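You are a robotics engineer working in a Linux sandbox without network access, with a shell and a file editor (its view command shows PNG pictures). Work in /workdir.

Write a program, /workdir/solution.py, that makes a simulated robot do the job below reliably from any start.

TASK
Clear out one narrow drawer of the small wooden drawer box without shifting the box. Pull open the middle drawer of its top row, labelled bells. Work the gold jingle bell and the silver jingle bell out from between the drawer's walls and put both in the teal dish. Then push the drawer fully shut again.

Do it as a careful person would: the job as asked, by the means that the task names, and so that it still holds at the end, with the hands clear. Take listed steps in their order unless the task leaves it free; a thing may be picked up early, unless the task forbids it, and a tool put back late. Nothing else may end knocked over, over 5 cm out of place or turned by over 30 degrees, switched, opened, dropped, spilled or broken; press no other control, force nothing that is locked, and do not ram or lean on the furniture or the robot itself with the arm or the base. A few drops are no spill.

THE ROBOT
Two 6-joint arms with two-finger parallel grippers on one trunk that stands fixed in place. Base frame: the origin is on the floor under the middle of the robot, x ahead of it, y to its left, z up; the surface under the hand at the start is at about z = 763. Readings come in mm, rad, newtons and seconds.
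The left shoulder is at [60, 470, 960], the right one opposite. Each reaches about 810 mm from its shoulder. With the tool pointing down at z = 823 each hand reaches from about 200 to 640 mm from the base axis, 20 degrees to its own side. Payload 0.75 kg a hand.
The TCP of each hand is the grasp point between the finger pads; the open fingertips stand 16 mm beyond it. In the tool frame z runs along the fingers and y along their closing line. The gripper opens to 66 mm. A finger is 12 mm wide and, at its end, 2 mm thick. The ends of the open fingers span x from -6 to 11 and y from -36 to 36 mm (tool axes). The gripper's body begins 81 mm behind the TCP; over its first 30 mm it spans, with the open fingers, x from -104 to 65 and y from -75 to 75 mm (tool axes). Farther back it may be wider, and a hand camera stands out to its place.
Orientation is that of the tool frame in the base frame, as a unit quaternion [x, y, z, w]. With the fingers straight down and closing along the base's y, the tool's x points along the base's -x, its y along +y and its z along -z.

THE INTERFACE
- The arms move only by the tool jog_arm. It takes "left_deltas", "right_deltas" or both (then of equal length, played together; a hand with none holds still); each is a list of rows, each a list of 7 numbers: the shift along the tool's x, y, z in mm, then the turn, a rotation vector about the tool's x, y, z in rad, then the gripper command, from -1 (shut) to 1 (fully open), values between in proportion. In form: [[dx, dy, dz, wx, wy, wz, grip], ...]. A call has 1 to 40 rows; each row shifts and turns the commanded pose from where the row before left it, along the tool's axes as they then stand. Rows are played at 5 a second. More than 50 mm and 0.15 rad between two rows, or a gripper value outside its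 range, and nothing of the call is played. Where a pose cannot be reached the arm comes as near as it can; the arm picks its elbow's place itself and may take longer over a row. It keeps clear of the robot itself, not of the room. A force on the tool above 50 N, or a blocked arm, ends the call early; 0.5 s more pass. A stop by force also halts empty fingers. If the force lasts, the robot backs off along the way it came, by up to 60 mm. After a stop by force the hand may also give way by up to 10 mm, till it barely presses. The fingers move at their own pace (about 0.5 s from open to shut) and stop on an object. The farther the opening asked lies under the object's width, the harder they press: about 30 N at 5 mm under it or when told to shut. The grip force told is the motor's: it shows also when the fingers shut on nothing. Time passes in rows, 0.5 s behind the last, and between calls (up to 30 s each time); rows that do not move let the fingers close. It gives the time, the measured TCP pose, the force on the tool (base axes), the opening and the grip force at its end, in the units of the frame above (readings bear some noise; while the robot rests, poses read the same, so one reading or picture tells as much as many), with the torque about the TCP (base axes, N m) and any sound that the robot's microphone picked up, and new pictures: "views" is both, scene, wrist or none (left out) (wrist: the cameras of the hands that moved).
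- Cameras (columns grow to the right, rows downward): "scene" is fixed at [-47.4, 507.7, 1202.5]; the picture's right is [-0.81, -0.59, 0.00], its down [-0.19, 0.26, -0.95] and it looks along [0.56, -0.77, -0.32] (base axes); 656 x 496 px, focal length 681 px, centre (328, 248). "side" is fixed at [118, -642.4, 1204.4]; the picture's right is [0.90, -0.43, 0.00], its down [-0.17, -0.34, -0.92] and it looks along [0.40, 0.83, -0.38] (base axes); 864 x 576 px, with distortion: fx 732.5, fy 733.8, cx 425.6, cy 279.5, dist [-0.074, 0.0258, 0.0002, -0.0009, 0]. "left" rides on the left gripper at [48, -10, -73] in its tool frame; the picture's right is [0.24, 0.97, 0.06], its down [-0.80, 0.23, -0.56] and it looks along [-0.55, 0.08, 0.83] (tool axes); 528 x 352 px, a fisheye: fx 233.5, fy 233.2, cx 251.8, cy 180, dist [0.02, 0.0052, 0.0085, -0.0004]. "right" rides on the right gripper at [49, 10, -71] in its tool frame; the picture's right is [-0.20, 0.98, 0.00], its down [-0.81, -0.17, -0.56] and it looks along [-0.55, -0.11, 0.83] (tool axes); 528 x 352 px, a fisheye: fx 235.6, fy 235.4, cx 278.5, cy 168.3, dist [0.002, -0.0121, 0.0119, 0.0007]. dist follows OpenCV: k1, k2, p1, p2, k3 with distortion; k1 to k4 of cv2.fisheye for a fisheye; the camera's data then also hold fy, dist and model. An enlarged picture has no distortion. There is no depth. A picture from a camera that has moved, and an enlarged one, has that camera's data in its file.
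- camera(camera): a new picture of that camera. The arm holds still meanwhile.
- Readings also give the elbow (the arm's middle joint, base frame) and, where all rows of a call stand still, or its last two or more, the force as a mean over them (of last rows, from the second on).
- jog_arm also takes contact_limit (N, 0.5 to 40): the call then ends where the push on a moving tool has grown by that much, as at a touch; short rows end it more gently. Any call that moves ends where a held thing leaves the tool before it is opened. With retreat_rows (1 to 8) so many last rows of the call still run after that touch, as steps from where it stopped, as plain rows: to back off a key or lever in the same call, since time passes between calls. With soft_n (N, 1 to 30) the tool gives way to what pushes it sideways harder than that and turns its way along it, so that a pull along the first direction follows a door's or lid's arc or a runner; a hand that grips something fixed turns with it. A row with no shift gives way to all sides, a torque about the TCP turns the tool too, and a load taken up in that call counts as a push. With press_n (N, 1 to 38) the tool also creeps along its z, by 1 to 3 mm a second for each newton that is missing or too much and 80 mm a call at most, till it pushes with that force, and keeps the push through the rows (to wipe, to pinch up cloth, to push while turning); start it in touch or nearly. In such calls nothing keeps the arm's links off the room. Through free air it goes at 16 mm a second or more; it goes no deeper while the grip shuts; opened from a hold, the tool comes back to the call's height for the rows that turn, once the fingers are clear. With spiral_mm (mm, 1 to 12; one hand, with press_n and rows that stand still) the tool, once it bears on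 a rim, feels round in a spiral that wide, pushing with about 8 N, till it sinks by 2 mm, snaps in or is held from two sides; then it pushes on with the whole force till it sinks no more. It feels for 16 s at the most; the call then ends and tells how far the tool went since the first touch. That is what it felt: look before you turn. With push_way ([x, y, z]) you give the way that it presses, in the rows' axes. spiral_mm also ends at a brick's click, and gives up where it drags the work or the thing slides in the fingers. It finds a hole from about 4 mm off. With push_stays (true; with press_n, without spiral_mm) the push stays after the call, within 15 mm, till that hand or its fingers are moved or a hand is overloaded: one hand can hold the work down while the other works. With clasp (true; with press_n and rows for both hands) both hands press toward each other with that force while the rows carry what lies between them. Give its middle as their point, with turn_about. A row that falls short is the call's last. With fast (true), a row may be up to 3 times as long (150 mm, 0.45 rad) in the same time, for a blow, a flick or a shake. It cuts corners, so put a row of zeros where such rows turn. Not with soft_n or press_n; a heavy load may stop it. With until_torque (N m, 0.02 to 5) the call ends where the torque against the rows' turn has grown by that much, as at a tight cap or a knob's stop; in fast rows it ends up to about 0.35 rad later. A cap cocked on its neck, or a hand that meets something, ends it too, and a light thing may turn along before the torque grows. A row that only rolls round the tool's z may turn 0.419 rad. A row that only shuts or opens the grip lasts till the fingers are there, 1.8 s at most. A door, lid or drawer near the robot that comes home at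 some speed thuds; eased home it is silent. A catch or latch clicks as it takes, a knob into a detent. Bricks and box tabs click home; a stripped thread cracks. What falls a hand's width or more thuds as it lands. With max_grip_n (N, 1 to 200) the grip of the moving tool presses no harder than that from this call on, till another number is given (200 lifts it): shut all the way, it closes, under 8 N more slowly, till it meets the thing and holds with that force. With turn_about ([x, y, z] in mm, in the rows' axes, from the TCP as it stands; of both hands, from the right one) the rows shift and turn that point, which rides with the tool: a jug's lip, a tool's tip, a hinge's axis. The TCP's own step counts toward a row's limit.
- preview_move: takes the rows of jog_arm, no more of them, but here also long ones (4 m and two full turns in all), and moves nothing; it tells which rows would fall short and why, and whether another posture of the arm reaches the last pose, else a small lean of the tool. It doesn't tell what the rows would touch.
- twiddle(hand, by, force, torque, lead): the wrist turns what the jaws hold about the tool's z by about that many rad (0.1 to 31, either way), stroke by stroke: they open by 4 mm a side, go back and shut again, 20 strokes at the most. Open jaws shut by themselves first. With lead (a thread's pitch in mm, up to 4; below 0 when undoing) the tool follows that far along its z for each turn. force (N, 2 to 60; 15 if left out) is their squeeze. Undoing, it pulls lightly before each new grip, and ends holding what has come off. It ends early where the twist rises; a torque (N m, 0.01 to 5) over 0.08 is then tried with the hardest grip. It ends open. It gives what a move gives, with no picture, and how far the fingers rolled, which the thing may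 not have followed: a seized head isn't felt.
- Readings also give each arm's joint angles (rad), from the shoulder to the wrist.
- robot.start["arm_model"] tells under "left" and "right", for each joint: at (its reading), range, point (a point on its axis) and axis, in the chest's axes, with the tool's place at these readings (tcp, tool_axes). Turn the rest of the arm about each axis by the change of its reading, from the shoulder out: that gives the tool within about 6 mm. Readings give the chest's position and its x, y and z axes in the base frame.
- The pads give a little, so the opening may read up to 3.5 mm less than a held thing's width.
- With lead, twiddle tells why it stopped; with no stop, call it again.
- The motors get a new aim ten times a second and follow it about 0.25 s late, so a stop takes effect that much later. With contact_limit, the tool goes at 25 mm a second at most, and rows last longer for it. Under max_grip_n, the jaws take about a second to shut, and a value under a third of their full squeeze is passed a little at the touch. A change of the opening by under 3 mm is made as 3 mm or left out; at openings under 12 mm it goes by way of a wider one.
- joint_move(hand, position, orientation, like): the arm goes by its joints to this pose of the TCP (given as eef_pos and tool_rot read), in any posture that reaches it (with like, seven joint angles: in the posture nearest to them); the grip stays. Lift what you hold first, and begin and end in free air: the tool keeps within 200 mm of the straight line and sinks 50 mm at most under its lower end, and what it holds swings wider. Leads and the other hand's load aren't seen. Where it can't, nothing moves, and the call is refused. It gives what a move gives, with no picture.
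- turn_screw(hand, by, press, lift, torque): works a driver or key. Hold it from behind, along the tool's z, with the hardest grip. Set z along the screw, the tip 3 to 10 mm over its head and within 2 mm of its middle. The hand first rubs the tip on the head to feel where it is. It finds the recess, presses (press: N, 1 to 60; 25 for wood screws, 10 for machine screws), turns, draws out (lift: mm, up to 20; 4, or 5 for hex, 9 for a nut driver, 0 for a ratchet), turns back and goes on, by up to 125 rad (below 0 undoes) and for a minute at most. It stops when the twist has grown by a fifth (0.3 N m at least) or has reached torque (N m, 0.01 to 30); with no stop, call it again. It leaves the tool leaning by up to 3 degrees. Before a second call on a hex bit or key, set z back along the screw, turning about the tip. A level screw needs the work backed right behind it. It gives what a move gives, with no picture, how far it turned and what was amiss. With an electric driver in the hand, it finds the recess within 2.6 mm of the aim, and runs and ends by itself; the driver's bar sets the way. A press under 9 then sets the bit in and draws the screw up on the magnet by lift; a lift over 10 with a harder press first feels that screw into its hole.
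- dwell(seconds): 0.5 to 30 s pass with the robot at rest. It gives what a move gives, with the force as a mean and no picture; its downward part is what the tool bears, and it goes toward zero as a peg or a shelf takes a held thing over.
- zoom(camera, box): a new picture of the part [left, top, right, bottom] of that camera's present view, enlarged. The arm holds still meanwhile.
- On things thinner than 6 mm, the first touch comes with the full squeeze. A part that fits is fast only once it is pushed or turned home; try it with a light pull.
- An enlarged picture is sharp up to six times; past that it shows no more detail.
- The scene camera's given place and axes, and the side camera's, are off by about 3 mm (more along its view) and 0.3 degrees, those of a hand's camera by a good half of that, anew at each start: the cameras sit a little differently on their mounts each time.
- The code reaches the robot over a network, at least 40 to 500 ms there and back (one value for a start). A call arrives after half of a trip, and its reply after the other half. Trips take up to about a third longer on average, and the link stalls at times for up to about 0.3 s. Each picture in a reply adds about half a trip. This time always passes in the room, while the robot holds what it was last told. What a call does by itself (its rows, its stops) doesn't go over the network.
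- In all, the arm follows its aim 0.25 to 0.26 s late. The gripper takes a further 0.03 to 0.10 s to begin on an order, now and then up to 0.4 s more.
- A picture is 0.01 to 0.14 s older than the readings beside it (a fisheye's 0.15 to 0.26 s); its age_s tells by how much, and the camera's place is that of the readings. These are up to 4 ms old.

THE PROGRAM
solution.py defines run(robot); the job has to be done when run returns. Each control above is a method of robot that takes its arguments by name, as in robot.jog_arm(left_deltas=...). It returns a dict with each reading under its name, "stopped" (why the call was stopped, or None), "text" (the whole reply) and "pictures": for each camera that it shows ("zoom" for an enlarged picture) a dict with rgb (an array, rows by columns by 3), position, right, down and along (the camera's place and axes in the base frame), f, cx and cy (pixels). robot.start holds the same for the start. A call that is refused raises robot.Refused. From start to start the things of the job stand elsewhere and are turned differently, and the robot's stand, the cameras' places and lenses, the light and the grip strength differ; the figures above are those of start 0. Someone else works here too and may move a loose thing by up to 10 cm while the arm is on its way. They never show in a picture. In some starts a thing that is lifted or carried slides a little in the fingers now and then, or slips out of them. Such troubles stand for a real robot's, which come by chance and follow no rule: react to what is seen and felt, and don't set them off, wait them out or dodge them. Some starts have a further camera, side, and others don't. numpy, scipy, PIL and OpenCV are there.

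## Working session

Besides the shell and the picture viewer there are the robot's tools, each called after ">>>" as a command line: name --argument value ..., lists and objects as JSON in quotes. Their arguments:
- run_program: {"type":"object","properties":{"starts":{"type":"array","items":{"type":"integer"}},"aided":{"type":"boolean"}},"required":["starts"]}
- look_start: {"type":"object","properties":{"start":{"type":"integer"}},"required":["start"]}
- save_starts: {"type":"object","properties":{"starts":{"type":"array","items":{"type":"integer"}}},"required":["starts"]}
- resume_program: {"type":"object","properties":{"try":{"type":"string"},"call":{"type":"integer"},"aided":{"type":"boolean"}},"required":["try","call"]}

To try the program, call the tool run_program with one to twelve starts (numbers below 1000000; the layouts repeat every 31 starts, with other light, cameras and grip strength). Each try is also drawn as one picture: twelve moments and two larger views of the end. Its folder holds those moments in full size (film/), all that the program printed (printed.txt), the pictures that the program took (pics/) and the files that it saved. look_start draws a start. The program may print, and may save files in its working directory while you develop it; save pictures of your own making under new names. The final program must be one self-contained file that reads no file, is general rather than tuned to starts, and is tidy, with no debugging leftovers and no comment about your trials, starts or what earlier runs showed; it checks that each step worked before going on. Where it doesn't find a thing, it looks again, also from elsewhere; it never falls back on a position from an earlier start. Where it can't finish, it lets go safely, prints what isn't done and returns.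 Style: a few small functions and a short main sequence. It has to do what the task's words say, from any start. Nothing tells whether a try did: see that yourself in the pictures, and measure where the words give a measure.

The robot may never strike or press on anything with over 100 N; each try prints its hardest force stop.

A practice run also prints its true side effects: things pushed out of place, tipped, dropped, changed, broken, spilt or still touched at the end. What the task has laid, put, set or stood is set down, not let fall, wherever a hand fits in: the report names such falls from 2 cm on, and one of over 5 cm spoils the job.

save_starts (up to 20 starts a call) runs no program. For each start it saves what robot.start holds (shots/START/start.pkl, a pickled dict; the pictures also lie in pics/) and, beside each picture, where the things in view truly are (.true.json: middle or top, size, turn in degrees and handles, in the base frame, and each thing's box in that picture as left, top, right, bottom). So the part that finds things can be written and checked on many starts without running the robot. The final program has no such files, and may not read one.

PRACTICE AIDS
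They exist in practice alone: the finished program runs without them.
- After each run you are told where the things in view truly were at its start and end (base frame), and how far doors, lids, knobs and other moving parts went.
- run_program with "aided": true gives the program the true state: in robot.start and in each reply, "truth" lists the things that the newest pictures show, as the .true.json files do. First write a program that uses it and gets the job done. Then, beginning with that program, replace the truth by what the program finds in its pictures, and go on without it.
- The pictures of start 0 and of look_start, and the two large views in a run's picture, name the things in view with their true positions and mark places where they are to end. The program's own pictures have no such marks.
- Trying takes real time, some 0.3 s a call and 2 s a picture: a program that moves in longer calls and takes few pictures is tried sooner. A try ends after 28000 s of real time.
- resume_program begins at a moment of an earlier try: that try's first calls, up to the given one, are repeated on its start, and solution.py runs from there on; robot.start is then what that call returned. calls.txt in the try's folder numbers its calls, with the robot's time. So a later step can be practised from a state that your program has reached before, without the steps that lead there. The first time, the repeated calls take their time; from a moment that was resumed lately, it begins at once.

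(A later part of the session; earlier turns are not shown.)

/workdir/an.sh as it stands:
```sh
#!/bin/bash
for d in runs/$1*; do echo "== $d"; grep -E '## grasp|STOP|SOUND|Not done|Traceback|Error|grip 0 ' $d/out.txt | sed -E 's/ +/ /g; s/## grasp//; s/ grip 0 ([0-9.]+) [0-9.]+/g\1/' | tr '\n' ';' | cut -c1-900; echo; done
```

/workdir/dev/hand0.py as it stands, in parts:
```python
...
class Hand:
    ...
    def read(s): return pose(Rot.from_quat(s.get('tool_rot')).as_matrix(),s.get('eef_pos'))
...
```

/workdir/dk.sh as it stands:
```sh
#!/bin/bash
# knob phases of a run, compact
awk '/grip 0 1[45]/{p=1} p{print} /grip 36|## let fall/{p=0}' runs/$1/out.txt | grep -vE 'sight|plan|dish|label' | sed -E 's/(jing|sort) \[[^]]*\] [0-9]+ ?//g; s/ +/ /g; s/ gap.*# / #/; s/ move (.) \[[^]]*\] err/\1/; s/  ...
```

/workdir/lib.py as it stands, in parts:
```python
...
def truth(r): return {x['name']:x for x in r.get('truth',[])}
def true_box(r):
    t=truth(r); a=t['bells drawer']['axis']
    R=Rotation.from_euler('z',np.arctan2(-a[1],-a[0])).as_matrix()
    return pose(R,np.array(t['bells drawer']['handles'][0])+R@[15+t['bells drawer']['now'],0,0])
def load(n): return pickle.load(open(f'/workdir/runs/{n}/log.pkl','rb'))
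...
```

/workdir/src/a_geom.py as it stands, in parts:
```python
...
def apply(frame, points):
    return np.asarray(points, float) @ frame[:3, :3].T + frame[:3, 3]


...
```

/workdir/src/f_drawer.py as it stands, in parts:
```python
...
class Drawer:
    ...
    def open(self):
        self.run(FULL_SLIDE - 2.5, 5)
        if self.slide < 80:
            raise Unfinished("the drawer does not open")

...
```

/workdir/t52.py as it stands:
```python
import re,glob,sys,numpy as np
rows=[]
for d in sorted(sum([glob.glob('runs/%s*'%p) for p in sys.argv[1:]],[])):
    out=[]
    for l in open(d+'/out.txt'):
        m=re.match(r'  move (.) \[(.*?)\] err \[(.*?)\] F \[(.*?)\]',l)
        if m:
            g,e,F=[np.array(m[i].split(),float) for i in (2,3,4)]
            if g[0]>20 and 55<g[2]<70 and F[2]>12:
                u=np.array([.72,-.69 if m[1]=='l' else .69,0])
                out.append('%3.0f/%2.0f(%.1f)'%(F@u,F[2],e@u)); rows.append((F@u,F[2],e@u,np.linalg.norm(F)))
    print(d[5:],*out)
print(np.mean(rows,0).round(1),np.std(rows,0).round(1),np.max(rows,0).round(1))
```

>>> run_program --starts '[4003,4008,4009,4010,4011,4012,4013,4016]' --aided true

```text
start 4003: the program ran to its end; ended at 413 s after 209 calls; force stops 0; side effects: none; picture: runs/028_start4003/film.png
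truly, at the start (base frame, mm): bells drawer middle [598.0, -27.0, 852.0], slid to 0.0 (shut 0.0, open 95.0); sorting dish middle [420.0, -218.0, 780.0], turned -161.0 degrees; small drawer box middle [608.0, -27.0, 831.0], turned -89.0 degrees; buttons drawer middle [596.0, 66.0, 852.0], slid to 0.0 (shut 0.0, open 95.0); twine drawer middle [600.0, -120.0, 852.0], slid to 0.0 (shut 0.0, open 95.0); foam drawer middle [596.0, 66.0, 791.0], slid to 0.0 (shut 0.0, open 95.0); enamel dot backing film middle [548.0, 203.0, 767.0], turned -102.0 degrees; spare drawer middle [600.0, -120.0, 791.0], slid to 0.0 (shut 0.0, open 95.0); gems drawer middle [598.0, -27.0, 791.0], slid to 0.0 (shut 0.0, open 95.0); blue pulpboard tag middle [502.0, 293.0, 768.0], turned -82.0 degrees
truly, at the end (base frame, mm): bells drawer middle [598.0, -24.0, 852.0], slid to 0.0 (shut 0.0, open 95.0); jingle bell middle [424.0, -207.0, 780.0], turned 123.0 degrees; sorting dish middle [420.0, -218.0, 780.0], turned -161.0 degrees; jingle bell middle [419.0, -231.0, 780.0], turned -159.0 degrees; small drawer box middle [608.0, -24.0, 831.0], turned -88.0 degrees; blue pulpboard tag middle [502.0, 293.0, 768.0], turned -82.0 degrees; cream pulpboard tag middle [596.0, 332.0, 768.0], turned -80.0 degrees; enamel dot backing film middle [548.0, 203.0, 767.0], turned -102.0 degrees
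truly, parts that move: bells drawer slides from 0 (shut) to 95 (open) mm: 0 at the start, 0 to 92.7 on the way, 0 at the end; buttons drawer slides from 0 (shut) to 95 (open) mm: 0 at the start, 0 to 0 on the way, 0 at the end; twine drawer slides from 0 (shut) to 95 (open) mm: 0 at the start, 0 to 0 on the way, 0 at the end; foam drawer slides from 0 (shut) to 95 (open) mm: 0 at the start, 0 to 0 on the way, 0 at the end; spare drawer slides from 0 (shut) to 95 (open) mm: 0 at the start, 0 to 0 on the way, 0 at the end; gems drawer slides from 0 (shut) to 95 (open) mm: 0 at the start, 0 to 0 on the way, 0 at the end; stamp press lid turns from 0 (shut) to 186 (open) degrees: -1.2 at the start, -1.2 to -1.2 on the way, -1.2 at the end; press crank turns from 0 (shut) to 1080 (open) degrees: 0 at the start, 0 to 0 on the way, 0 at the end

start 4008: the program ran to its end; ended at 373 s after 186 calls; force stops 0; side effects: none; picture: runs/028_start4008/film.png
truly, at the start (base frame, mm): bells drawer middle [511.0, 38.0, 835.0], slid to 0.0 (shut 0.0, open 95.0); sorting dish middle [364.0, -84.0, 764.0], turned -78.0 degrees; small drawer box middle [521.0, 38.0, 814.0], turned -87.0 degrees; buttons drawer middle [506.0, 131.0, 835.0], slid to 0.0 (shut 0.0, open 95.0); foam drawer middle [506.0, 131.0, 774.0], slid to 0.0 (shut 0.0, open 95.0); twine drawer middle [517.0, -55.0, 835.0], slid to 0.0 (shut 0.0, open 95.0); gems drawer middle [511.0, 38.0, 774.0], slid to 0.0 (shut 0.0, open 95.0); enamel dot backing film middle [454.0, 250.0, 751.0], turned -78.0 degrees; large enamel dot middle [448.0, 278.0, 753.0], turned -78.0 degrees; large enamel dot middle [460.0, 280.0, 753.0], turned -78.0 degrees; blue pulpboard tag middle [405.0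, 330.0, 751.0], turned -56.0 degrees; spare drawer middle [517.0, -55.0, 774.0], slid to 0.0 (shut 0.0, open 95.0); press crank middle [684.0, 257.0, 883.0], turned to 0.0 degrees (shut 0.0, open 1080.0); cream pulpboard tag middle [499.0, 395.0, 751.0], turned -136.0 degrees; ink pad lid middle [635.0, -252.0, 763.0], turned -70.0 degrees
truly, at the end (base frame, mm): bells drawer middle [511.0, 37.0, 835.0], slid to 0.0 (shut 0.0, open 95.0); jingle bell middle [370.0, -65.0, 764.0], turned 64.0 degrees; sorting dish middle [364.0, -83.0, 764.0], turned -78.0 degrees; jingle bell middle [368.0, -95.0, 764.0], turned -153.0 degrees; small drawer box middle [521.0, 38.0, 814.0], turned -87.0 degrees; blue pulpboard tag middle [405.0, 330.0, 751.0], turned -56.0 degrees; large enamel dot middle [426.0, 273.0, 753.0], turned -78.0 degrees; large enamel dot middle [448.0, 278.0, 753.0], turned -78.0 degrees; large enamel dot middle [460.0, 280.0, 753.0], turned -78.0 degrees; cream pulpboard tag middle [499.0, 395.0, 751.0], turned -136.0 degrees; enamel dot backing film middle [454.0, 250.0, 751.0], turned -78.0 degrees; cocoa card middle [557.0, -413.0, 758.0], turned -85.0 degrees; buttons drawer middle [506.0, 130.0, 835.0], slid to 0.0 (shut 0.0, open 95.0); pull tab middle [585.0, -488.0, 758.0], slid to 0.0 (shut 0.0, open 12.0); clear stamp block middle [575.0, -559.0, 764.0], turned -86.0 degrees
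truly, parts that move: bells drawer slides from 0 (shut) to 95 (open) mm: 0 at the start, 0 to 94.8 on the way, 0 at the end; buttons drawer slides from 0 (shut) to 95 (open) mm: 0 at the start, 0 to 0 on the way, 0 at the end; foam drawer slides from 0 (shut) to 95 (open) mm: 0 at the start, 0 to 0 on the way, 0 at the end; twine drawer slides from 0 (shut) to 95 (open) mm: 0 at the start, 0 to 0 on the way, 0 at the end; gems drawer slides from 0 (shut) to 95 (open) mm: 0 at the start, 0 to 0 on the way, 0 at the end; spare drawer slides from 0 (shut) to 95 (open) mm: 0 at the start, 0 to 0 on the way, 0 at the end; press crank turns from 0 (shut) to 1080 (open) degrees: 0 at the start, 0 to 0 on the way, 0 at the end; pull tab slides from 0 (shut) to 12 (open) mm: 0 at the start, 0 to 0 on the way, 0 at the end

start 4009: the program ran to its end; ended at 398 s after 177 calls; force stops 0; side effects: none; picture: runs/028_start4009/film.png
truly, at the start (base frame, mm): bells drawer middle [513.0, -63.0, 839.0], slid to 0.0 (shut 0.0, open 95.0); sorting dish middle [309.0, -179.0, 767.0], turned 104.0 degrees; small drawer box middle [523.0, -64.0, 818.0], turned -95.0 degrees; twine drawer middle [504.0, -156.0, 839.0], slid to 0.0 (shut 0.0, open 95.0); buttons drawer middle [521.0, 29.0, 839.0], slid to 0.0 (shut 0.0, open 95.0); spare drawer middle [504.0, -156.0, 778.0], slid to 0.0 (shut 0.0, open 95.0); enamel dot backing film middle [467.0, 153.0, 755.0], turned -147.0 degrees; gems drawer middle [513.0, -63.0, 778.0], slid to 0.0 (shut 0.0, open 95.0); foam drawer middle [521.0, 29.0, 778.0], slid to 0.0 (shut 0.0, open 95.0); ink pad lid middle [591.0, -369.0, 767.0], turned -79.0 degrees; blue pulpboard tag middle [491.0, 248.0, 755.0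], turned -103.0 degrees; cocoa card middle [490.0, -516.0, 762.0], turned -93.0 degrees
truly, at the end (base frame, mm): bells drawer middle [512.0, -63.0, 839.0], slid to 0.5 (shut 0.0, open 95.0); jingle bell middle [312.0, -193.0, 767.0], turned 165.0 degrees; sorting dish middle [309.0, -179.0, 767.0], turned 104.0 degrees; jingle bell middle [308.0, -167.0, 768.0], turned 137.0 degrees; small drawer box middle [522.0, -64.0, 818.0], turned -95.0 degrees; cocoa card middle [490.0, -516.0, 762.0], turned -93.0 degrees; cream pulpboard tag middle [508.0, 344.0, 755.0], turned -83.0 degrees; blue pulpboard tag middle [491.0, 248.0, 755.0], turned -103.0 degrees; pull tab middle [506.0, -594.0, 762.0], slid to -0.0 (shut 0.0, open 12.0); twine drawer middle [505.0, -156.0, 839.0], slid to 0.0 (shut 0.0, open 95.0); twine spool middle [483.0, -137.0, 841.0], turned -95.0 degrees; glass craft mat middle [562.0, -533.0, 757.0], turned -95.0 degrees; ink pad lid middle [591.0, -369.0, 767.0], turned -79.0 degrees; large enamel dot middle [478.0, 188.0, 757.0], turned -147.0 degrees; enamel dot backing film middle [467.0, 153.0, 755.0], turned -147.0 degrees; spare drawer middle [505.0, -156.0, 778.0], slid to 0.0 (shut 0.0, open 95.0)
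truly, parts that move: bells drawer slides from 0 (shut) to 95 (open) mm: 0 at the start, 0 to 95 on the way, 0.5 at the end; twine drawer slides from 0 (shut) to 95 (open) mm: 0 at the start, 0 to 0 on the way, 0 at the end; buttons drawer slides from 0 (shut) to 95 (open) mm: 0 at the start, 0 to 0 on the way, 0 at the end; spare drawer slides from 0 (shut) to 95 (open) mm: 0 at the start, 0 to 0 on the way, 0 at the end; gems drawer slides from 0 (shut) to 95 (open) mm: 0 at the start, 0 to 0 on the way, 0 at the end; foam drawer slides from 0 (shut) to 95 (open) mm: 0 at the start, 0 to 0 on the way, 0 at the end; pull tab slides from 0 (shut) to 12 (open) mm: -0 at the start, -0 to -0 on the way, -0 at the end; press crank turns from 0 (shut) to 1080 (open) degrees: 0 at the start, 0 to 0 on the way, 0 at the end

start 4010: the program ran to its end; ended at 381 s after 182 calls; force stops 0; side effects: none; picture: runs/028_start4010/film.png
truly, at the start (base frame, mm): bells drawer middle [628.0, -65.0, 845.0], slid to 0.0 (shut 0.0, open 95.0); sorting dish middle [434.0, -176.0, 775.0], turned -69.0 degrees; small drawer box middle [638.0, -65.0, 825.0], turned -94.0 degrees; buttons drawer middle [635.0, 28.0, 845.0], slid to 0.0 (shut 0.0, open 95.0); twine drawer middle [622.0, -158.0, 845.0], slid to 0.0 (shut 0.0, open 95.0); blue pulpboard tag middle [564.0, 237.0, 762.0], turned -142.0 degrees; foam drawer middle [635.0, 28.0, 784.0], slid to 0.0 (shut 0.0, open 95.0); enamel dot backing film middle [613.0, 154.0, 761.0], turned -121.0 degrees; spare drawer middle [622.0, -158.0, 784.0], slid to 0.0 (shut 0.0, open 95.0); gems drawer middle [628.0, -65.0, 784.0], slid to 0.0 (shut 0.0, open 95.0); cream pulpboard tag middle [580.0,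 333.0, 762.0], turned -59.0 degrees
truly, at the end (base frame, mm): bells drawer middle [629.0, -65.0, 845.0], slid to 0.0 (shut 0.0, open 95.0); jingle bell middle [429.0, -161.0, 774.0], turned 106.0 degrees; sorting dish middle [434.0, -176.0, 775.0], turned -69.0 degrees; jingle bell middle [443.0, -182.0, 774.0], turned 75.0 degrees; small drawer box middle [639.0, -65.0, 825.0], turned -94.0 degrees; cream pulpboard tag middle [580.0, 333.0, 762.0], turned -59.0 degrees; blue pulpboard tag middle [564.0, 237.0, 762.0], turned -142.0 degrees
truly, parts that move: bells drawer slides from 0 (shut) to 95 (open) mm: 0 at the start, 0 to 95 on the way, 0 at the end; buttons drawer slides from 0 (shut) to 95 (open) mm: 0 at the start, 0 to 0 on the way, 0 at the end; twine drawer slides from 0 (shut) to 95 (open) mm: 0 at the start, 0 to 0 on the way, 0 at the end; foam drawer slides from 0 (shut) to 95 (open) mm: 0 at the start, 0 to 0 on the way, 0 at the end; spare drawer slides from 0 (shut) to 95 (open) mm: 0 at the start, 0 to 0 on the way, 0 at the end; gems drawer slides from 0 (shut) to 95 (open) mm: 0 at the start, 0 to 0 on the way, 0 at the end; press crank turns from 0 (shut) to 1080 (open) degrees: 0 at the start, 0 to 0 on the way, 0 at the end; stamp press lid turns from 0 (shut) to 186 (open) degrees: -1.2 at the start, -1.2 to -1.2 on the way, -1.2 at the end

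start 4011: the program ran to its end; ended at 534 s after 278 calls; force stops 0; side effects: none; picture: runs/028_start4011/film.png
truly, at the start (base frame, mm): bells drawer middle [600.0, 11.0, 845.0], slid to 0.0 (shut 0.0, open 95.0); sorting dish middle [423.0, -187.0, 774.0], turned 140.0 degrees; small drawer box middle [610.0, 11.0, 825.0], turned -88.0 degrees; twine drawer middle [604.0, -82.0, 845.0], slid to 0.0 (shut 0.0, open 95.0); buttons drawer middle [597.0, 104.0, 845.0], slid to 0.0 (shut 0.0, open 95.0); enamel dot backing film middle [526.0, 230.0, 761.0], turned -102.0 degrees; spare drawer middle [604.0, -82.0, 784.0], slid to 0.0 (shut 0.0, open 95.0); foam drawer middle [597.0, 104.0, 784.0], slid to 0.0 (shut 0.0, open 95.0); gems drawer middle [600.0, 11.0, 784.0], slid to 0.0 (shut 0.0, open 95.0); blue pulpboard tag middle [531.0, 324.0, 761.0], turned -132.0 degrees
truly, at the end (base frame, mm): bells drawer middle [600.0, 11.0, 845.0], slid to 0.3 (shut 0.0, open 95.0); jingle bell middle [434.0, -174.0, 773.0], turned -19.0 degrees; sorting dish middle [423.0, -187.0, 774.0], turned 140.0 degrees; jingle bell middle [431.0, -206.0, 774.0], turned -83.0 degrees; small drawer box middle [610.0, 11.0, 825.0], turned -88.0 degrees; blue pulpboard tag middle [531.0, 324.0, 761.0], turned -132.0 degrees; large enamel dot middle [510.0, 262.0, 763.0], turned -102.0 degrees; large enamel dot middle [521.0, 260.0, 763.0], turned -102.0 degrees; large enamel dot middle [533.0, 257.0, 763.0], turned -102.0 degrees; enamel dot backing film middle [526.0, 230.0, 761.0], turned -102.0 degrees; cream pulpboard tag middle [603.0, 397.0, 761.0], turned -103.0 degrees
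truly, parts that move: bells drawer slides from 0 (shut) to 95 (open) mm: 0 at the start, 0 to 94.1 on the way, 0.3 at the end; twine drawer slides from 0 (shut) to 95 (open) mm: 0 at the start, 0 to 0 on the way, 0 at the end; buttons drawer slides from 0 (shut) to 95 (open) mm: 0 at the start, 0 to 0 on the way, 0 at the end; spare drawer slides from 0 (shut) to 95 (open) mm: 0 at the start, 0 to 0 on the way, 0 at the end; foam drawer slides from 0 (shut) to 95 (open) mm: 0 at the start, 0 to 0 on the way, 0 at the end; gems drawer slides from 0 (shut) to 95 (open) mm: 0 at the start, 0 to 0 on the way, 0 at the end; stamp press lid turns from 0 (shut) to 186 (open) degrees: -1.2 at the start, -1.2 to -1.2 on the way, -1.2 at the end; press crank turns from 0 (shut) to 1080 (open) degrees: 0 at the start, 0 to 0 on the way, 0 at the end

start 4012: the program ran to its end; ended at 436 s after 194 calls; force stops 0; side effects: none; picture: runs/028_start4012/film.png
truly, at the start (base frame, mm): bells drawer middle [550.0, 31.0, 839.0], slid to 0.0 (shut 0.0, open 95.0); sorting dish middle [370.0, -140.0, 767.0], turned 50.0 degrees; small drawer box middle [560.0, 32.0, 818.0], turned -85.0 degrees; twine drawer middle [558.0, -62.0, 839.0], slid to 0.0 (shut 0.0, open 95.0); spare drawer middle [558.0, -62.0, 778.0], slid to 0.0 (shut 0.0, open 95.0); gems drawer middle [550.0, 31.0, 778.0], slid to 0.0 (shut 0.0, open 95.0); buttons drawer middle [542.0, 124.0, 839.0], slid to 0.0 (shut 0.0, open 95.0); foam drawer middle [542.0, 124.0, 778.0], slid to 0.0 (shut 0.0, open 95.0); ink pad lid middle [681.0, -255.0, 767.0], turned -69.0 degrees; enamel dot backing film middle [541.0, 245.0, 755.0], turned -136.0 degrees; large enamel dot middle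 [545.0, 280.0, 757.0], turned -136.0 degrees; large enamel dot middle [553.0, 272.0, 757.0], turned -136.0 degrees; large enamel dot middle [561.0, 264.0, 757.0], turned -136.0 degrees; large enamel dot middle [569.0, 256.0, 757.0], turned -136.0 degrees; cocoa card middle [607.0, -418.0, 762.0], turned -83.0 degrees; blue pulpboard tag middle [516.0, 359.0, 755.0], turned -62.0 degrees
truly, at the end (base frame, mm): bells drawer middle [550.0, 31.0, 839.0], slid to 0.0 (shut 0.0, open 95.0); jingle bell middle [352.0, -128.0, 767.0], turned 128.0 degrees; sorting dish middle [369.0, -140.0, 767.0], turned 49.0 degrees; jingle bell middle [372.0, -148.0, 766.0], turned -53.0 degrees; small drawer box middle [560.0, 32.0, 818.0], turned -86.0 degrees; cream pulpboard tag middle [522.0, 431.0, 755.0], turned -103.0 degrees; blue pulpboard tag middle [516.0, 359.0, 755.0], turned -62.0 degrees; large enamel dot middle [545.0, 280.0, 757.0], turned -136.0 degrees; large enamel dot middle [553.0, 272.0, 757.0], turned -136.0 degrees; enamel dot backing film middle [541.0, 245.0, 755.0], turned -136.0 degrees; large enamel dot middle [561.0, 264.0, 757.0], turned -136.0 degrees; cocoa card middle [607.0, -418.0, 762.0], turned -83.0 degrees; large enamel dot middle [569.0, 256.0, 757.0], turned -136.0 degrees; buttons drawer middle [543.0, 124.0, 839.0], slid to 0.0 (shut 0.0, open 95.0)
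truly, parts that move: bells drawer slides from 0 (shut) to 95 (open) mm: 0 at the start, 0 to 95 on the way, 0 at the end; twine drawer slides from 0 (shut) to 95 (open) mm: 0 at the start, 0 to 0 on the way, 0 at the end; spare drawer slides from 0 (shut) to 95 (open) mm: 0 at the start, 0 to 0 on the way, 0 at the end; gems drawer slides from 0 (shut) to 95 (open) mm: 0 at the start, 0 to 0 on the way, 0 at the end; buttons drawer slides from 0 (shut) to 95 (open) mm: 0 at the start, 0 to 0 on the way, 0 at the end; foam drawer slides from 0 (shut) to 95 (open) mm: 0 at the start, 0 to 0 on the way, 0 at the end; stamp press lid turns from 0 (shut) to 186 (open) degrees: -1.2 at the start, -1.2 to -1.2 on the way, -1.2 at the end; press crank turns from 0 (shut) to 1080 (open) degrees: 0 at the start, 0 to 0 on the way, 0 at the end

start 4013: the program ran to its end; ended at 380 s after 186 calls; force stops 0; side effects: none; picture: runs/028_start4013/film.png
truly, at the start (base frame, mm): bells drawer middle [532.0, 25.0, 839.0], slid to 0.0 (shut 0.0, open 95.0); sorting dish middle [375.0, -101.0, 768.0], turned -163.0 degrees; small drawer box middle [542.0, 25.0, 818.0], turned -90.0 degrees; buttons drawer middle [532.0, 118.0, 839.0], slid to 0.0 (shut 0.0, open 95.0); enamel dot backing film middle [447.0, 234.0, 755.0], turned -89.0 degrees; foam drawer middle [532.0, 118.0, 778.0], slid to 0.0 (shut 0.0, open 95.0); twine drawer middle [533.0, -68.0, 839.0], slid to 0.0 (shut 0.0, open 95.0); blue pulpboard tag middle [469.0, 333.0, 755.0], turned -88.0 degrees; gems drawer middle [532.0, 25.0, 778.0], slid to 0.0 (shut 0.0, open 95.0); spare drawer middle [533.0, -68.0, 778.0], slid to 0.0 (shut 0.0, open 95.0); cream pulpboard tag middle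 [478.0, 419.0, 755.0], turned -50.0 degrees; ink pad lid middle [640.0, -271.0, 767.0], turned -73.0 degrees; press crank middle [772.0, 309.0, 887.0], turned to 0.0 degrees (shut 0.0, open 1080.0); stamp press lid middle [705.0, -6.0, 766.0], turned to -1.2 degrees (shut 0.0, open 186.0); hinged stamp press middle [711.0, -5.0, 763.0], turned -78.0 degrees; cocoa card middle [553.0, -427.0, 762.0], turned -88.0 degrees
truly, at the end (base frame, mm): bells drawer middle [532.0, 25.0, 839.0], slid to 0.0 (shut 0.0, open 95.0); jingle bell middle [381.0, -87.0, 767.0], turned 131.0 degrees; sorting dish middle [375.0, -101.0, 768.0], turned -163.0 degrees; jingle bell middle [383.0, -112.0, 767.0], turned -44.0 degrees; small drawer box middle [542.0, 25.0, 818.0], turned -89.0 degrees; cream pulpboard tag middle [478.0, 419.0, 755.0], turned -50.0 degrees; blue pulpboard tag middle [469.0, 333.0, 755.0], turned -88.0 degrees; large enamel dot middle [424.0, 262.0, 757.0], turned -89.0 degrees; large enamel dot middle [436.0, 262.0, 757.0], turned -89.0 degrees; small enamel dot middle [424.0, 251.0, 757.0], turned -89.0 degrees; small enamel dot middle [424.0, 242.0, 757.0], turned -89.0 degrees; small enamel dot middle [436.0, 251.0, 757.0], turned -89.0 degrees; large enamel dot middle [447.0, 262.0, 757.0], turned -89.0 degrees; small enamel dot middle [425.0, 233.0, 757.0], turned -89.0 degrees; small enamel dot middle [436.0, 242.0, 757.0], turned -89.0 degrees; large enamel dot middle [459.0, 263.0, 757.0], turned -89.0 degrees
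truly, parts that move: bells drawer slides from 0 (shut) to 95 (open) mm: 0 at the start, 0 to 92.2 on the way, 0 at the end; buttons drawer slides from 0 (shut) to 95 (open) mm: 0 at the start, 0 to 0 on the way, 0 at the end; foam drawer slides from 0 (shut) to 95 (open) mm: 0 at the start, 0 to 0 on the way, 0 at the end; twine drawer slides from 0 (shut) to 95 (open) mm: 0 at the start, 0 to 0 on the way, 0 at the end; gems drawer slides from 0 (shut) to 95 (open) mm: 0 at the start, 0 to 0 on the way, 0 at the end; spare drawer slides from 0 (shut) to 95 (open) mm: 0 at the start, 0 to 0 on the way, 0 at the end; press crank turns from 0 (shut) to 1080 (open) degrees: 0 at the start, 0 to 0 on the way, 0 at the end; stamp press lid turns from 0 (shut) to 186 (open) degrees: -1.2 at the start, -1.2 to -1.2 on the way, -1.2 at the end

start 4016: the program ran to its end; ended at 271 s after 156 calls; force stops 0; side effects: none; picture: runs/028_start4016/film.png
truly, at the start (base frame, mm): bells drawer middle [550.0, 793.0, 844.0], slid to 0.0 (shut 0.0, open 95.0); sorting dish middle [407.0, 597.0, 772.0], turned 1.0 degrees; small drawer box middle [560.0, 795.0, 824.0], turned -84.0 degrees; front of the card base middle [420.0, -192.0, 760.0], turned to -0.0 degrees (shut 0.0, open 178.0); folded red card base middle [420.0, -192.0, 760.0], turned -84.0 degrees; blank pulpboard tag middle [599.0, -31.0, 760.0], turned -80.0 degrees; kraft pulpboard tag middle [636.0, -97.0, 760.0], turned -98.0 degrees; tag with a heart outline middle [614.0, -170.0, 760.0], turned -82.0 degrees; clear stamp block middle [644.0, 201.0, 773.0], turned -83.0 degrees; twine spool middle [536.0, 715.0, 848.0], turned -84.0 degrees; twine drawer middle [560.0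, 701.0, 844.0], slid to 0.0 (shut 0.0, open 95.0); cocoa card middle [619.0, 346.0, 768.0], turned -82.0 degrees; tag with embossing powder middle [633.0, -247.0, 760.0], turned -95.0 degrees; pull tab middle [651.0, 272.0, 767.0], slid to 0.0 (shut 0.0, open 12.0); spare drawer middle [560.0, 701.0, 783.0], slid to 0.0 (shut 0.0, open 95.0)
truly, at the end (base frame, mm): bells drawer middle [550.0, 794.0, 844.0], slid to 0.0 (shut 0.0, open 95.0); jingle bell middle [421.0, 596.0, 772.0], turned 101.0 degrees; sorting dish middle [407.0, 597.0, 772.0], turned 1.0 degrees; jingle bell middle [395.0, 597.0, 772.0], turned -56.0 degrees; small drawer box middle [560.0, 795.0, 824.0], turned -84.0 degrees; front of the card base middle [420.0, -192.0, 760.0], turned to -0.0 degrees (shut 0.0, open 178.0); folded red card base middle [420.0, -192.0, 760.0], turned -84.0 degrees; twine spool middle [536.0, 716.0, 848.0], turned -84.0 degrees; cocoa card middle [619.0, 346.0, 768.0], turned -82.0 degrees; twine drawer middle [560.0, 701.0, 844.0], slid to 0.0 (shut 0.0, open 95.0)
truly, parts that move: bells drawer slides from 0 (shut) to 95 (open) mm: 0 at the start, 0 to 94.8 on the way, 0 at the end; front of the card base turns from 0 (shut) to 178 (open) degrees: -0 at the start, -0 to -0 on the way, -0 at the end; twine drawer slides from 0 (shut) to 95 (open) mm: 0 at the start, 0 to 0 on the way, 0 at the end; pull tab slides from 0 (shut) to 12 (open) mm: 0 at the start, 0 to 0 on the way, 0 at the end; spare drawer slides from 0 (shut) to 95 (open) mm: 0 at the start, 0 to 0 on the way, 0 at the end; buttons drawer slides from 0 (shut) to 95 (open) mm: 0 at the start, 0 to 0.2 on the way, 0.2 at the end; gems drawer slides from 0 (shut) to 95 (open) mm: 0 at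 the start, 0 to 0 on the way, 0 at the end; foam drawer slides from 0 (shut) to 95 (open) mm: 0 at the start, 0 to 0 on the way, 0 at the end
```

```bash
cd /workdir; cp -r src dev/src_028; ./an.sh 028; python t52.py 028
```

```text
== runs/028_start4003
g15.0; right [-28.2 -7.5 -7. 9. ] merit -2.7;g16.0; right [12.4 19.6 -7. 9.1] merit -8.6;g16.0;g15.1;g15.1;

== runs/028_start4008
g14.8; right [-35.6 -9.5 -7. 9.1] merit -1.7;g16.4; left [-71. 23.9 -7. 9.1] merit -6.1;g16.0;g14.8;

== runs/028_start4009
g14.8; right [-51.2 22.8 -7. 8.9] merit -0.8;g15.8; right [-33.5 -30.6 -7. 8.9] merit -3.1;g15.5;g15.0;

== runs/028_start4010
g15.1; right [-54.2 25.1 -7. 8.5] merit -2.2;g15.6; right [-32.2 -5.4 -7. 8.5] merit -2.3;g15.1;g15.1;

== runs/028_start4011
g14.8; left [-37.2 -21.6 -7. 8.5] merit -2.3;g15.2; right [-41.1 -7.2 -7. 8.5] merit -3.1;g15.0; left [14.6 -5.4 -7. 8.5] merit -6.7;g15.1;STOP stopped in row 4 (left hand): the held thing left the tool; the commanded pose is now the ; right [-26.4 -4.9 -7. 7.6] merit -3.6;g14.8;g14.8;

== runs/028_start4012
g15.2; left [-47.7 -16. -7. 8.2] merit -0.8;g15.2; left [-61.1 27.2 -7. 8.2] merit -6.3;g14.8;g15.2;

== runs/028_start4013
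g15.0; right [-45.1 14.9 -7. 7.9] merit -1.4;g14.3; right [-30.8 -10.1 -7. 8. ] merit -2.4;g13.8;g15.0;

== runs/028_start4016
g14.8; left [-66.9 14.2 -7. 8. ] merit -2.4;g13.9; left [-27.1 -25.5 -7. 8.1] merit -3.4;g14.2;g14.8;

028_start4003  18/17(0.4)   6/24(-1.4) -10/14(0.1)   9/22(-0.1)  -0/16(0.2)  -7/20(-0.9)
028_start4008  -8/14(0.1)
028_start4009  11/16(0.0)   2/15(-0.1)
028_start4010 -11/17(-1.1)   2/18(-1.2)
028_start4011  -4/15(-0.2)  -8/14(0.2)
028_start4012  -1/14(-0.2)
028_start4013 -12/14(-0.1)  -4/13(-0.3)
028_start4016
[-1.  16.5 -0.3 18.6] [8.4 2.9 0.5 3.5] [18.3 23.7  0.4 25.1]
```

```bash
cd /workdir && ./dk.sh 028_start4003 | tail -18; grep -E 'TRUTH|STOP|## grasp|bells near' runs/028_start4011/out.txt | sed -n '/## grasp/,$p' | sed -E 's/bell \[[^]]*\] //; s/smal.*//; s/sort \[[^]]*\] [0-9]+//; s/ +/ /g' | cut -c1-170 | uniq -f2 | head -32
```

```text
r [ 3.6 -1. -0.3] F [22 18. -7. ] #47 |  leg lag 3.6 crept 2.3 drag 2.4 |  S 22.9  [ 66. -0.6]
l [-2.5 -0.6 0.1] F [ 1 -6.9 23.7] #48 | r [ 1. -0.5 0. ] F [18 10.5 -7.8] #49 |  leg lag 1.0 crept 2.4 drag 3.6 |  S 29.0  [ 65. -0.6]
r [ 1.2 -0.2 -0.1] F [21 14.5 -8.3] #50 |  leg lag 1.2 crept 2.6 drag 3.9 |  S 48.7  [ 65. -0.6]
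r [0.1 0.4 0.2] F [20 14.7 -5.5] #51 |  leg lag 0.1 crept 2.6 drag 4.3 |  S 81.8  [ 65. -0.6]
r [-1.1 0.7 0.4] F [18 11.9 -7. ] #52 |  S 92.7  [ 65. -0.6]
r [-0. 0.2 -0.1] F [-2 -5.5 -5.4] #53 |  grip 36 36.1 0.1
 grip 0 15.1 27.8
 S 92.7  [ 66. -0.6]
l [-0.1 0. 0.1] F [ 8 -4.4 21.6] #158 | r [-0.6 0.5 -0.3] F [-19 -15. 3.5] #159 |  leg lag 0.6 crept -0.0 drag 4.3 |  S 86.9  [ 66. 0.4]
r [-0.7 0.3 -0.3] F [-20 -15.5 3.6] #160 |  leg lag 0.7 crept 0.2 drag 4.5 |  S 67.0  [ 66. 0.4]
r [-1.4 0. -0.6] F [-22 -16.1 3.1] #161 |  leg lag 1.4 crept 0.3 drag 4.8 |  S 23.6  [ 66. 0.4]
r [-0.2 0.1 -0.8] F [-23 -15.8 1.7] #162 |  leg lag 0.2 crept 0.3 drag 5.2 |  S 10.5  [ 66. 0.4]
r [-0.9 0. -0.5] F [-24 -15.5 3.1] #163 |  S 1.1  [ 67. 0.4]
r [ 0.4 -0.3 0.2] F [0 2.1 4.3] #164 |  grip 36 36.0 0.0
 grip 0 15.1 27.6
 S 0.7  [ 66. 0.4]
l [-0.7 0.6 0.2] F [-5 4.6 20.3] #192 | r [-0.2 0.7 -0.5] F [-25 -16.2 3.4] #193 |  S -0.0  [ 68.1 2.3]
r [ 0.1 -0.2 0.2] F [ 0 -1.4 5.1] #194 |  grip 36 36.1 0.0
## grasp left [-37.2 -21.6 -7. 8.5] merit -2.3
 TRUTH #99 92.8 jing [12.8 -5.1 -6. ] 0 jing [-37.9 -22.1 -6. ] 0 
 TRUTH #101 92.9 jing [12.8 -5.1 -6. ] 0 jing [-46.6 11.3 63. ] 1 
 TRUTH #104 92.9 jing [12.8 -5.1 -6. ] 0 jing [-45. 0.2 -5. ] 50 
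 TRUTH #107 92.7 jing [12.8 -5.1 -6. ] 0 jing [-42.3 -6.9 -6. ] 0 
 bells near [-128. -190. -73.5] [-164.25, -227.25, -73.5, 8.12, 0.29] [-140.5, -226.0, -73.5, 8.12, 0.32] [-164.88, -226.88, -73.5, 8.5, 0.3] [-163.88, -226.62, -73.5, 8.
 TRUTH #129 92.7 jing [12.8 -5.1 -6. ] 0 
 bells near [-27.1 0. -7. ] [-66.97, -27.12, -7.0, 10.38, 0.26] [-41.1, -7.25, -7.0, 8.5, 1.09] [14.65, -5.5, -7.0, 8.5, 1.45] [20.03, -47.75, -7.0, 9.0, 0.48]
 TRUTH #137 92.7 jing [12.8 -5.1 -6. ] 0 jing [-42.3 -6.9 -6. ] 0 
## grasp right [-41.1 -7.2 -7. 8.5] merit -3.1
 TRUTH #145 92.5 jing [13.8 -5.2 -6. ] 0 jing [-42.3 -6.9 -5. ] 0 
 TRUTH #147 92.5 jing [13.8 -5.2 -6. ] 0 jing [-48.3 -31.7 66. ] 0 
 TRUTH #152 92.5 jing [13.8 -5.2 -6. ] 0 jing [-122.2 -203.9 -68. ] 1 
 TRUTH #155 92.5 jing [13.8 -5.2 -6. ] 0 jing [-120.4 -209. -72. ] 34 
 bells near [-128. -189. -73.5] [-166.75, -225.88, -73.5, 8.5, 0.27] [-160.38, -210.5, -73.5, 7.25, 0.28] [-121.5, -206.5, -73.5, 8.0, 0.76] [-91.75, -212.38, -73.5, 7.25
 TRUTH #163 92.5 jing [13.8 -5.2 -6. ] 0 jing [-120.4 -209. -72. ] 34 
 bells near [-26.9 0. -7. ] [-65.06, -26.38, -7.0, 10.12, 0.27] [10.57, -23.62, -7.0, 10.5, 0.35] [14.57, -5.38, -7.0, 8.5, 1.46] [18.19, 14.12, -7.0, 10.5, 0.25] [19.19,
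 TRUTH #172 92.5 jing [13.8 -5.2 -6. ] 0 jing [-120.4 -209. -72. ] 34 
## grasp left [14.6 -5.4 -7. 8.5] merit -6.7
 TRUTH #178 88.3 jing [17.8 -5.3 -6. ] 0 jing [-120.4 -209. -72. ] 34 
 TRUTH #180 88.3 jing [-38.8 5. 63. ] 0 jing [-120.4 -209. -72. ] 34 
STOP stopped in row 4 (left hand): the held thing left the tool; the commanded pose is now the 
 TRUTH #183 88.3 jing [-27.1 -2.5 -6. ] 74 jing [-120.4 -209. -72. ] 34 
 bells near [-128. -190. -73.5] [-164.88, -227.25, -73.5, 8.12, 0.3] [-161.25, -209.12, -73.5, 7.0, 0.27] [-121.75, -206.25, -73.5, 7.88, 0.79] [-100.62, -221.5, -73.5, 7
 TRUTH #205 88.3 jing [-120.4 -209. -72. ] 34 
 bells near [-22.3 0. -7. ] [-60.3, -27.0, -7.0, 10.5, 0.28] [-26.42, -4.88, -7.0, 7.62, 0.92] [17.83, -48.25, -7.0, 10.12, 0.53] [33.7, 38.62, -7.0, 7.0, 0.28]
 TRUTH #213 88.3 jing [-27.1 -2.5 -6. ] 74 jing [-120.4 -209. -72. ] 34 
## grasp right [-26.4 -4.9 -7. 7.6] merit -3.6
 TRUTH #221 88.1 jing [-26.1 -1.6 -6. ] 74 jing [-120.4 -209. -72. ] 34 
 TRUTH #223 88.5 jing [-44. -24.9 67. ] 74 jing [-120.4 -209. -72. ] 34 
 TRUTH #228 88.5 jing [-117.1 -176.1 -69. ] 74 jing [-120.4 -209. -72. ] 34 
 TRUTH #231 88.5 jing [-115.2 -178.1 -73. ] 74 jing [-119.5 -210. -72. ] 34 
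```

```bash
cd /workdir && ls runs/024_start3007 runs/024_start3007/film | head -40; cat runs/024_start3007/printed.txt | head; sed -n 122,139p runs/024_start3007/out.txt | cut -c1-200; cat dev/lose.py; du -sh runs; df -h . | tail -1
```

```text
runs/024_start3007:
calls.txt
film
film.png
log.pkl
out.txt
pics
printed.txt
solution.py

runs/024_start3007/film:
00_0s.png
01_18s.png
02_45s.png
03_66s.png
04_82s.png
05_104s.png
06_131s.png
07_163s.png
08_198s.png
09_237s.png
10_297s.png
11_343s.png
## grasp left [-63.7   6.5  -7.    8.9] merit -3.3
  move l [-75.6   3.8  75.9] err [ 0.2  1.3 -1. ] F [-12.9  17.   -2.6] gap 24.4 t 162.9 # 89
  sight 38 False chi 0 jump [0. 0. 0.] box [524.   21.6 848.1] zeros [ -1.4  -4.7   5.9  20.   17.4 -46.4] mount [ 0.3 -0.7  1.3]
  move l [-67.3   5.3  32.4] err [-0.4 -0.3  0.6] F [ 5.8 -7.3  6.8] gap 24.4 t 164.6 # 91
  move l [-64.3   5.8  16.7] err [-0.4 -0.1  0.6] F [ 2.3 -4.5  5.2] gap 24.4 t 166.2 # 92
  move l [-62.1   6.2   4.9] err [ 0.7 -0.4 -0.1] F [ 5.2 -7.2  6.6] gap 24.4 t 168.0 # 93
  grip 0 16.2 25.4
   TRUTH #94 bell [-36.   -0.4  -1. ] 93.5 jing [-64.9   5.5  -5. ] 0 sort [-114.3 -141.1  -73. ] 0 jing [-24.5 -17.7  -5. ] 0 smal [ 67.   -0.5 -21. ] 0
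  move l [-65.8   5.6  24.5] err [ 0.1  0.3 -1.2] F [-3.   5.4 -9.1] gap 16.4 t 171.1 # 95
  move l [-75.6   3.8  75.9] err [ 0.   1.5 -0.2] F [-1.5  3.1 -9.7] gap 16.4 t 173.1 # 96
   TRUTH #96 bell [-36.   -0.4  -1. ] 93.5 jing [-79.9   4.9  66. ] 0 sort [-114.3 -141.1  -73. ] 0 jing [-24.5 -17.7  -5. ] 0 smal [ 67.   -0.5 -21. ] 0
  plan left [-113.  -141.   -73.5    8.9] merit -2.7 [ 38.3  25.6 -46.2   3.8   0.   11.4   3.8 -13.5   1.9   5.9] room 5.0
  move l [-100.6  -98.3   76.4] err [-1.7  0.8 -1.9] F [ 1.  -3.1  6.2] gap 16.4 t 177.0 # 97
SOUND heard thud
  grip 30 30.4 0.1
## let fall 0.65880406134738
   TRUTH #100 bell [-36.   -0.4  -1. ] 93.5 jing [-133.8 -158.5  -72. ] 0 sort [-114.3 -143.1  -73. ] 0 jing [-24.5 -17.7  -5. ] 0 smal [ 67.   -0.5 -21. ] 0
  move l [-234.6  404.   201.9] err [-1.3 -1.9  0.2] F [12.1 -4.9  5.3] gap 30.4 t 185.6 # 101
_deliver=deliver
state={'n':0}
def deliver(grasp):
    state['n']+=1
    if state['n']==1:
        hand=grasp.hand; rng=np.random.default_rng(int(hand.robot.start['left_eef_pos'][0]*10))
        plan=plan_delivery(grasp,grasp.scene); u=rng.uniform(.25,.8)
        if plan.merit>-90: hand.move(grasp.hover@nudge(u*between(grasp.hover,plan.hover)),18)
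        hand.grip(30); print('## let fall',u); hand.robot.dwell(seconds=3); hand.picture(); rep(hand.robot)
    else: _deliver(grasp)
def main(robot):
    job(robot)
4.8G	runs
/dev/vda        252G  6.6G   75G   9% /
```

```bash
cd /workdir && python - <<'E'
import glob,re
seen={}
for d in sorted(glob.glob('runs/0*')):
    try: t=open(d+'/out.txt').read()
    except: continue
    s=d.split('start')[1]
    g=re.findall(r'## grasp (\w+) \[ *([-\d.]+) +([-\d.]+) +([-\d.]+) +[-\d.]+ *\] merit ([-\d.]+)',t)
    if g:
        seen.setdefault(s,set())
        for h,x,y,z,m in g:
            if float(z)>-10 and (float(x)>-15 or float(m)<-7): seen[s].add((d[5:8],round(float(x)),round(float(y)),round(float(m))))
print(len(seen))
for s,v in seen.items():
    if v: print(s,int(s)%31,sorted(v))
E
cat t20.py; python t20.py 4
```

```text
46
3003 27 [('023', -3, 26, -8)]
4002 3 [('027', 19, 4, -8)]
4003 4 [('027', 14, 9, -7), ('028', 12, 20, -9)]
4011 12 [('028', 15, -5, -7)]
from lib import *
O,P=hand_outline()
for s in map(int,sys.argv[1:]):
    H,dish=hands_of(s); sc=Scene(94.5,dish,[]); print('layout',s); t=time.time()
    for x in (-80,-70,-45,-15,0,10,22):
        row=[]
        for y in (-30,-15,0,15,30):
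            p=max((quiet(plan_reach,h,np.array([x,y,-7,8.5]),sc) for h in H),key=lambda p:p.merit); pts=apply(p.tool,O+p.gap*P)
            row.append('%s%5.1f (%4.1f %4.1f %4.1f)'%(p.hand.side[0],p.merit,p.point[2]-16+8.5*abs(p.tool[2,1]),p.gap-17,clearance(pts,sc).min()))
        print('%4d'%x,*row)
    print('%.2fs a plan'%((time.time()-t)/70))
layout 4
 -80 r-20.3 (-5.1  8.1 -6.2) l-12.1 ( 1.4  5.6 -0.9) r -6.7 (-2.6  8.4  0.0) r -6.6 ( 0.5  8.8  2.4) r-11.5 ( 2.0  5.5 -1.1)
 -70 l-11.9 ( 2.0  5.5 -1.1) l -7.7 ( 0.3  6.1  1.5) r -3.4 (-4.5  7.4  2.9) r -3.2 (-1.3  7.9  4.5) r-11.0 ( 1.8  5.5 -1.1)
 -45 l -4.9 (-2.5  6.9  2.5) r -2.1 (-4.5  7.8  4.0) r -1.4 (-5.2  7.8  5.6) r -1.4 (-5.3  7.9  5.5) r -1.9 (-4.4  9.6  4.6)
 -15 r -8.7 ( 2.0  5.5  1.4) r -4.9 (-2.9  5.5  1.9) r -2.8 (-3.2  6.1  4.5) r -3.6 (-1.8  5.8  4.1) r -8.2 ( 1.9  5.5  1.8)
   0 l-11.3 ( 1.1  5.5 -1.2) r -5.5 (-4.2  5.9  0.8) r -4.0 (-5.0  5.5  2.1) r -4.8 (-3.0  5.5  2.0) r-11.3 ( 1.5  5.5 -1.1)
  10 l-14.6 ( 1.2  5.7 -2.8) l -6.5 (-2.8  6.3  0.6) r -4.3 (-4.8  5.7  2.0) r -6.4 (-2.9  7.5  0.3) r-18.3 (-2.4 10.5 -5.1)
  22 r-23.9 ( 1.9  6.2 -5.6) l-12.8 ( 1.8  8.9 -1.7) r-10.3 (-0.4  7.2 -1.3) r-12.6 ( 1.7  8.7 -1.7) r-24.1 ( 2.0  7.9 -5.7)
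1.35s a plan
```

```bash
cd /workdir && cat > t53.py <<'E'
from lib import *
for run in sys.argv[1:]:
    log=load(run); B=inv(true_box(log[0][2])); print('==',run); prev=None
    for i,(n,k,r) in enumerate(log[:130]):
        t=truth(r); s=t.get('bells drawer',{}).get('now')
        if s is None: continue
        cur=[(np.round(apply(B,x['centre'])[:2]+[s,0]).astype(int).tolist(),x.get('yaw',x.get('turn'))) for x in r['truth'] if x['name']=='jingle bell' and -10<apply(B,x['centre'])[2]<0]
        key=[c[0] for c in cur]
        if cur and (prev is None or any(min(abs(np.subtract(a,b)).max() for b in prev)>2 for a in key)): print(i,n,r['t'],s,cur); prev=(prev or [])+key
E
python t53.py 027_start4002 027_start4003 028_start4003 028_start4011 023_start3003 027_start4005
```

```text
== 027_start4002Traceback (most recent call last):
  File "/workdir/t53.py", line 9, in <module>
    if cur and (prev is None or any(min(abs(np.subtract(a,b)).max() for b in prev)>2 for a in key)): print(i,n,r['t'],s,cur); prev=(prev or [])+key
                                                                                                               ~^^^^^
KeyError: 't'
```

```bash
cd /workdir && sed -i "s/r\['t'\]/r.get('t')/" t53.py; python t53.py 027_start4002 027_start4003 028_start4003 028_start4011 023_start3003 027_start4005
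```

```text
== 027_start4002
55 camera None 93.2 [([109, 4], -49.0), ([49, -24], -149.0)]
== 027_start4003
63 camera None 90.0 [([98, 10], 44.0), ([59, -7], -77.0)]
== 028_start4003
63 camera None 92.7 [([100, 19], 45.0), ([60, -8], -76.0)]
90 jog_arm 173.4 92.7 [([100, 19], 45.0), ([63, -8], -76.0)]
== 028_start4011
57 camera None 92.9 [([107, -5], 122.0), ([55, -21], -128.0)]
104 jog_arm 199.2 92.9 [([106, -5], 122.0), ([48, 0], 49.0)]
105 jog_arm 200.5 92.6 [([106, -5], 122.0), ([51, -8], 70.0)]Traceback (most recent call last):
  File "/workdir/t53.py", line 3, in <module>
    log=load(run); B=inv(true_box(log[0][2])); print('==',run); prev=None
  File "/workdir/lib.py", line 10, in load
    def load(n): return pickle.load(open(f'/workdir/runs/{n}/log.pkl','rb'))
                                    ~~~~^^^^^^^^^^^^^^^^^^^^^^^^^^^^^^^^^^^
FileNotFoundError: [Errno 2] No such file or directory: '/workdir/runs/023_start3003/log.pkl'
```

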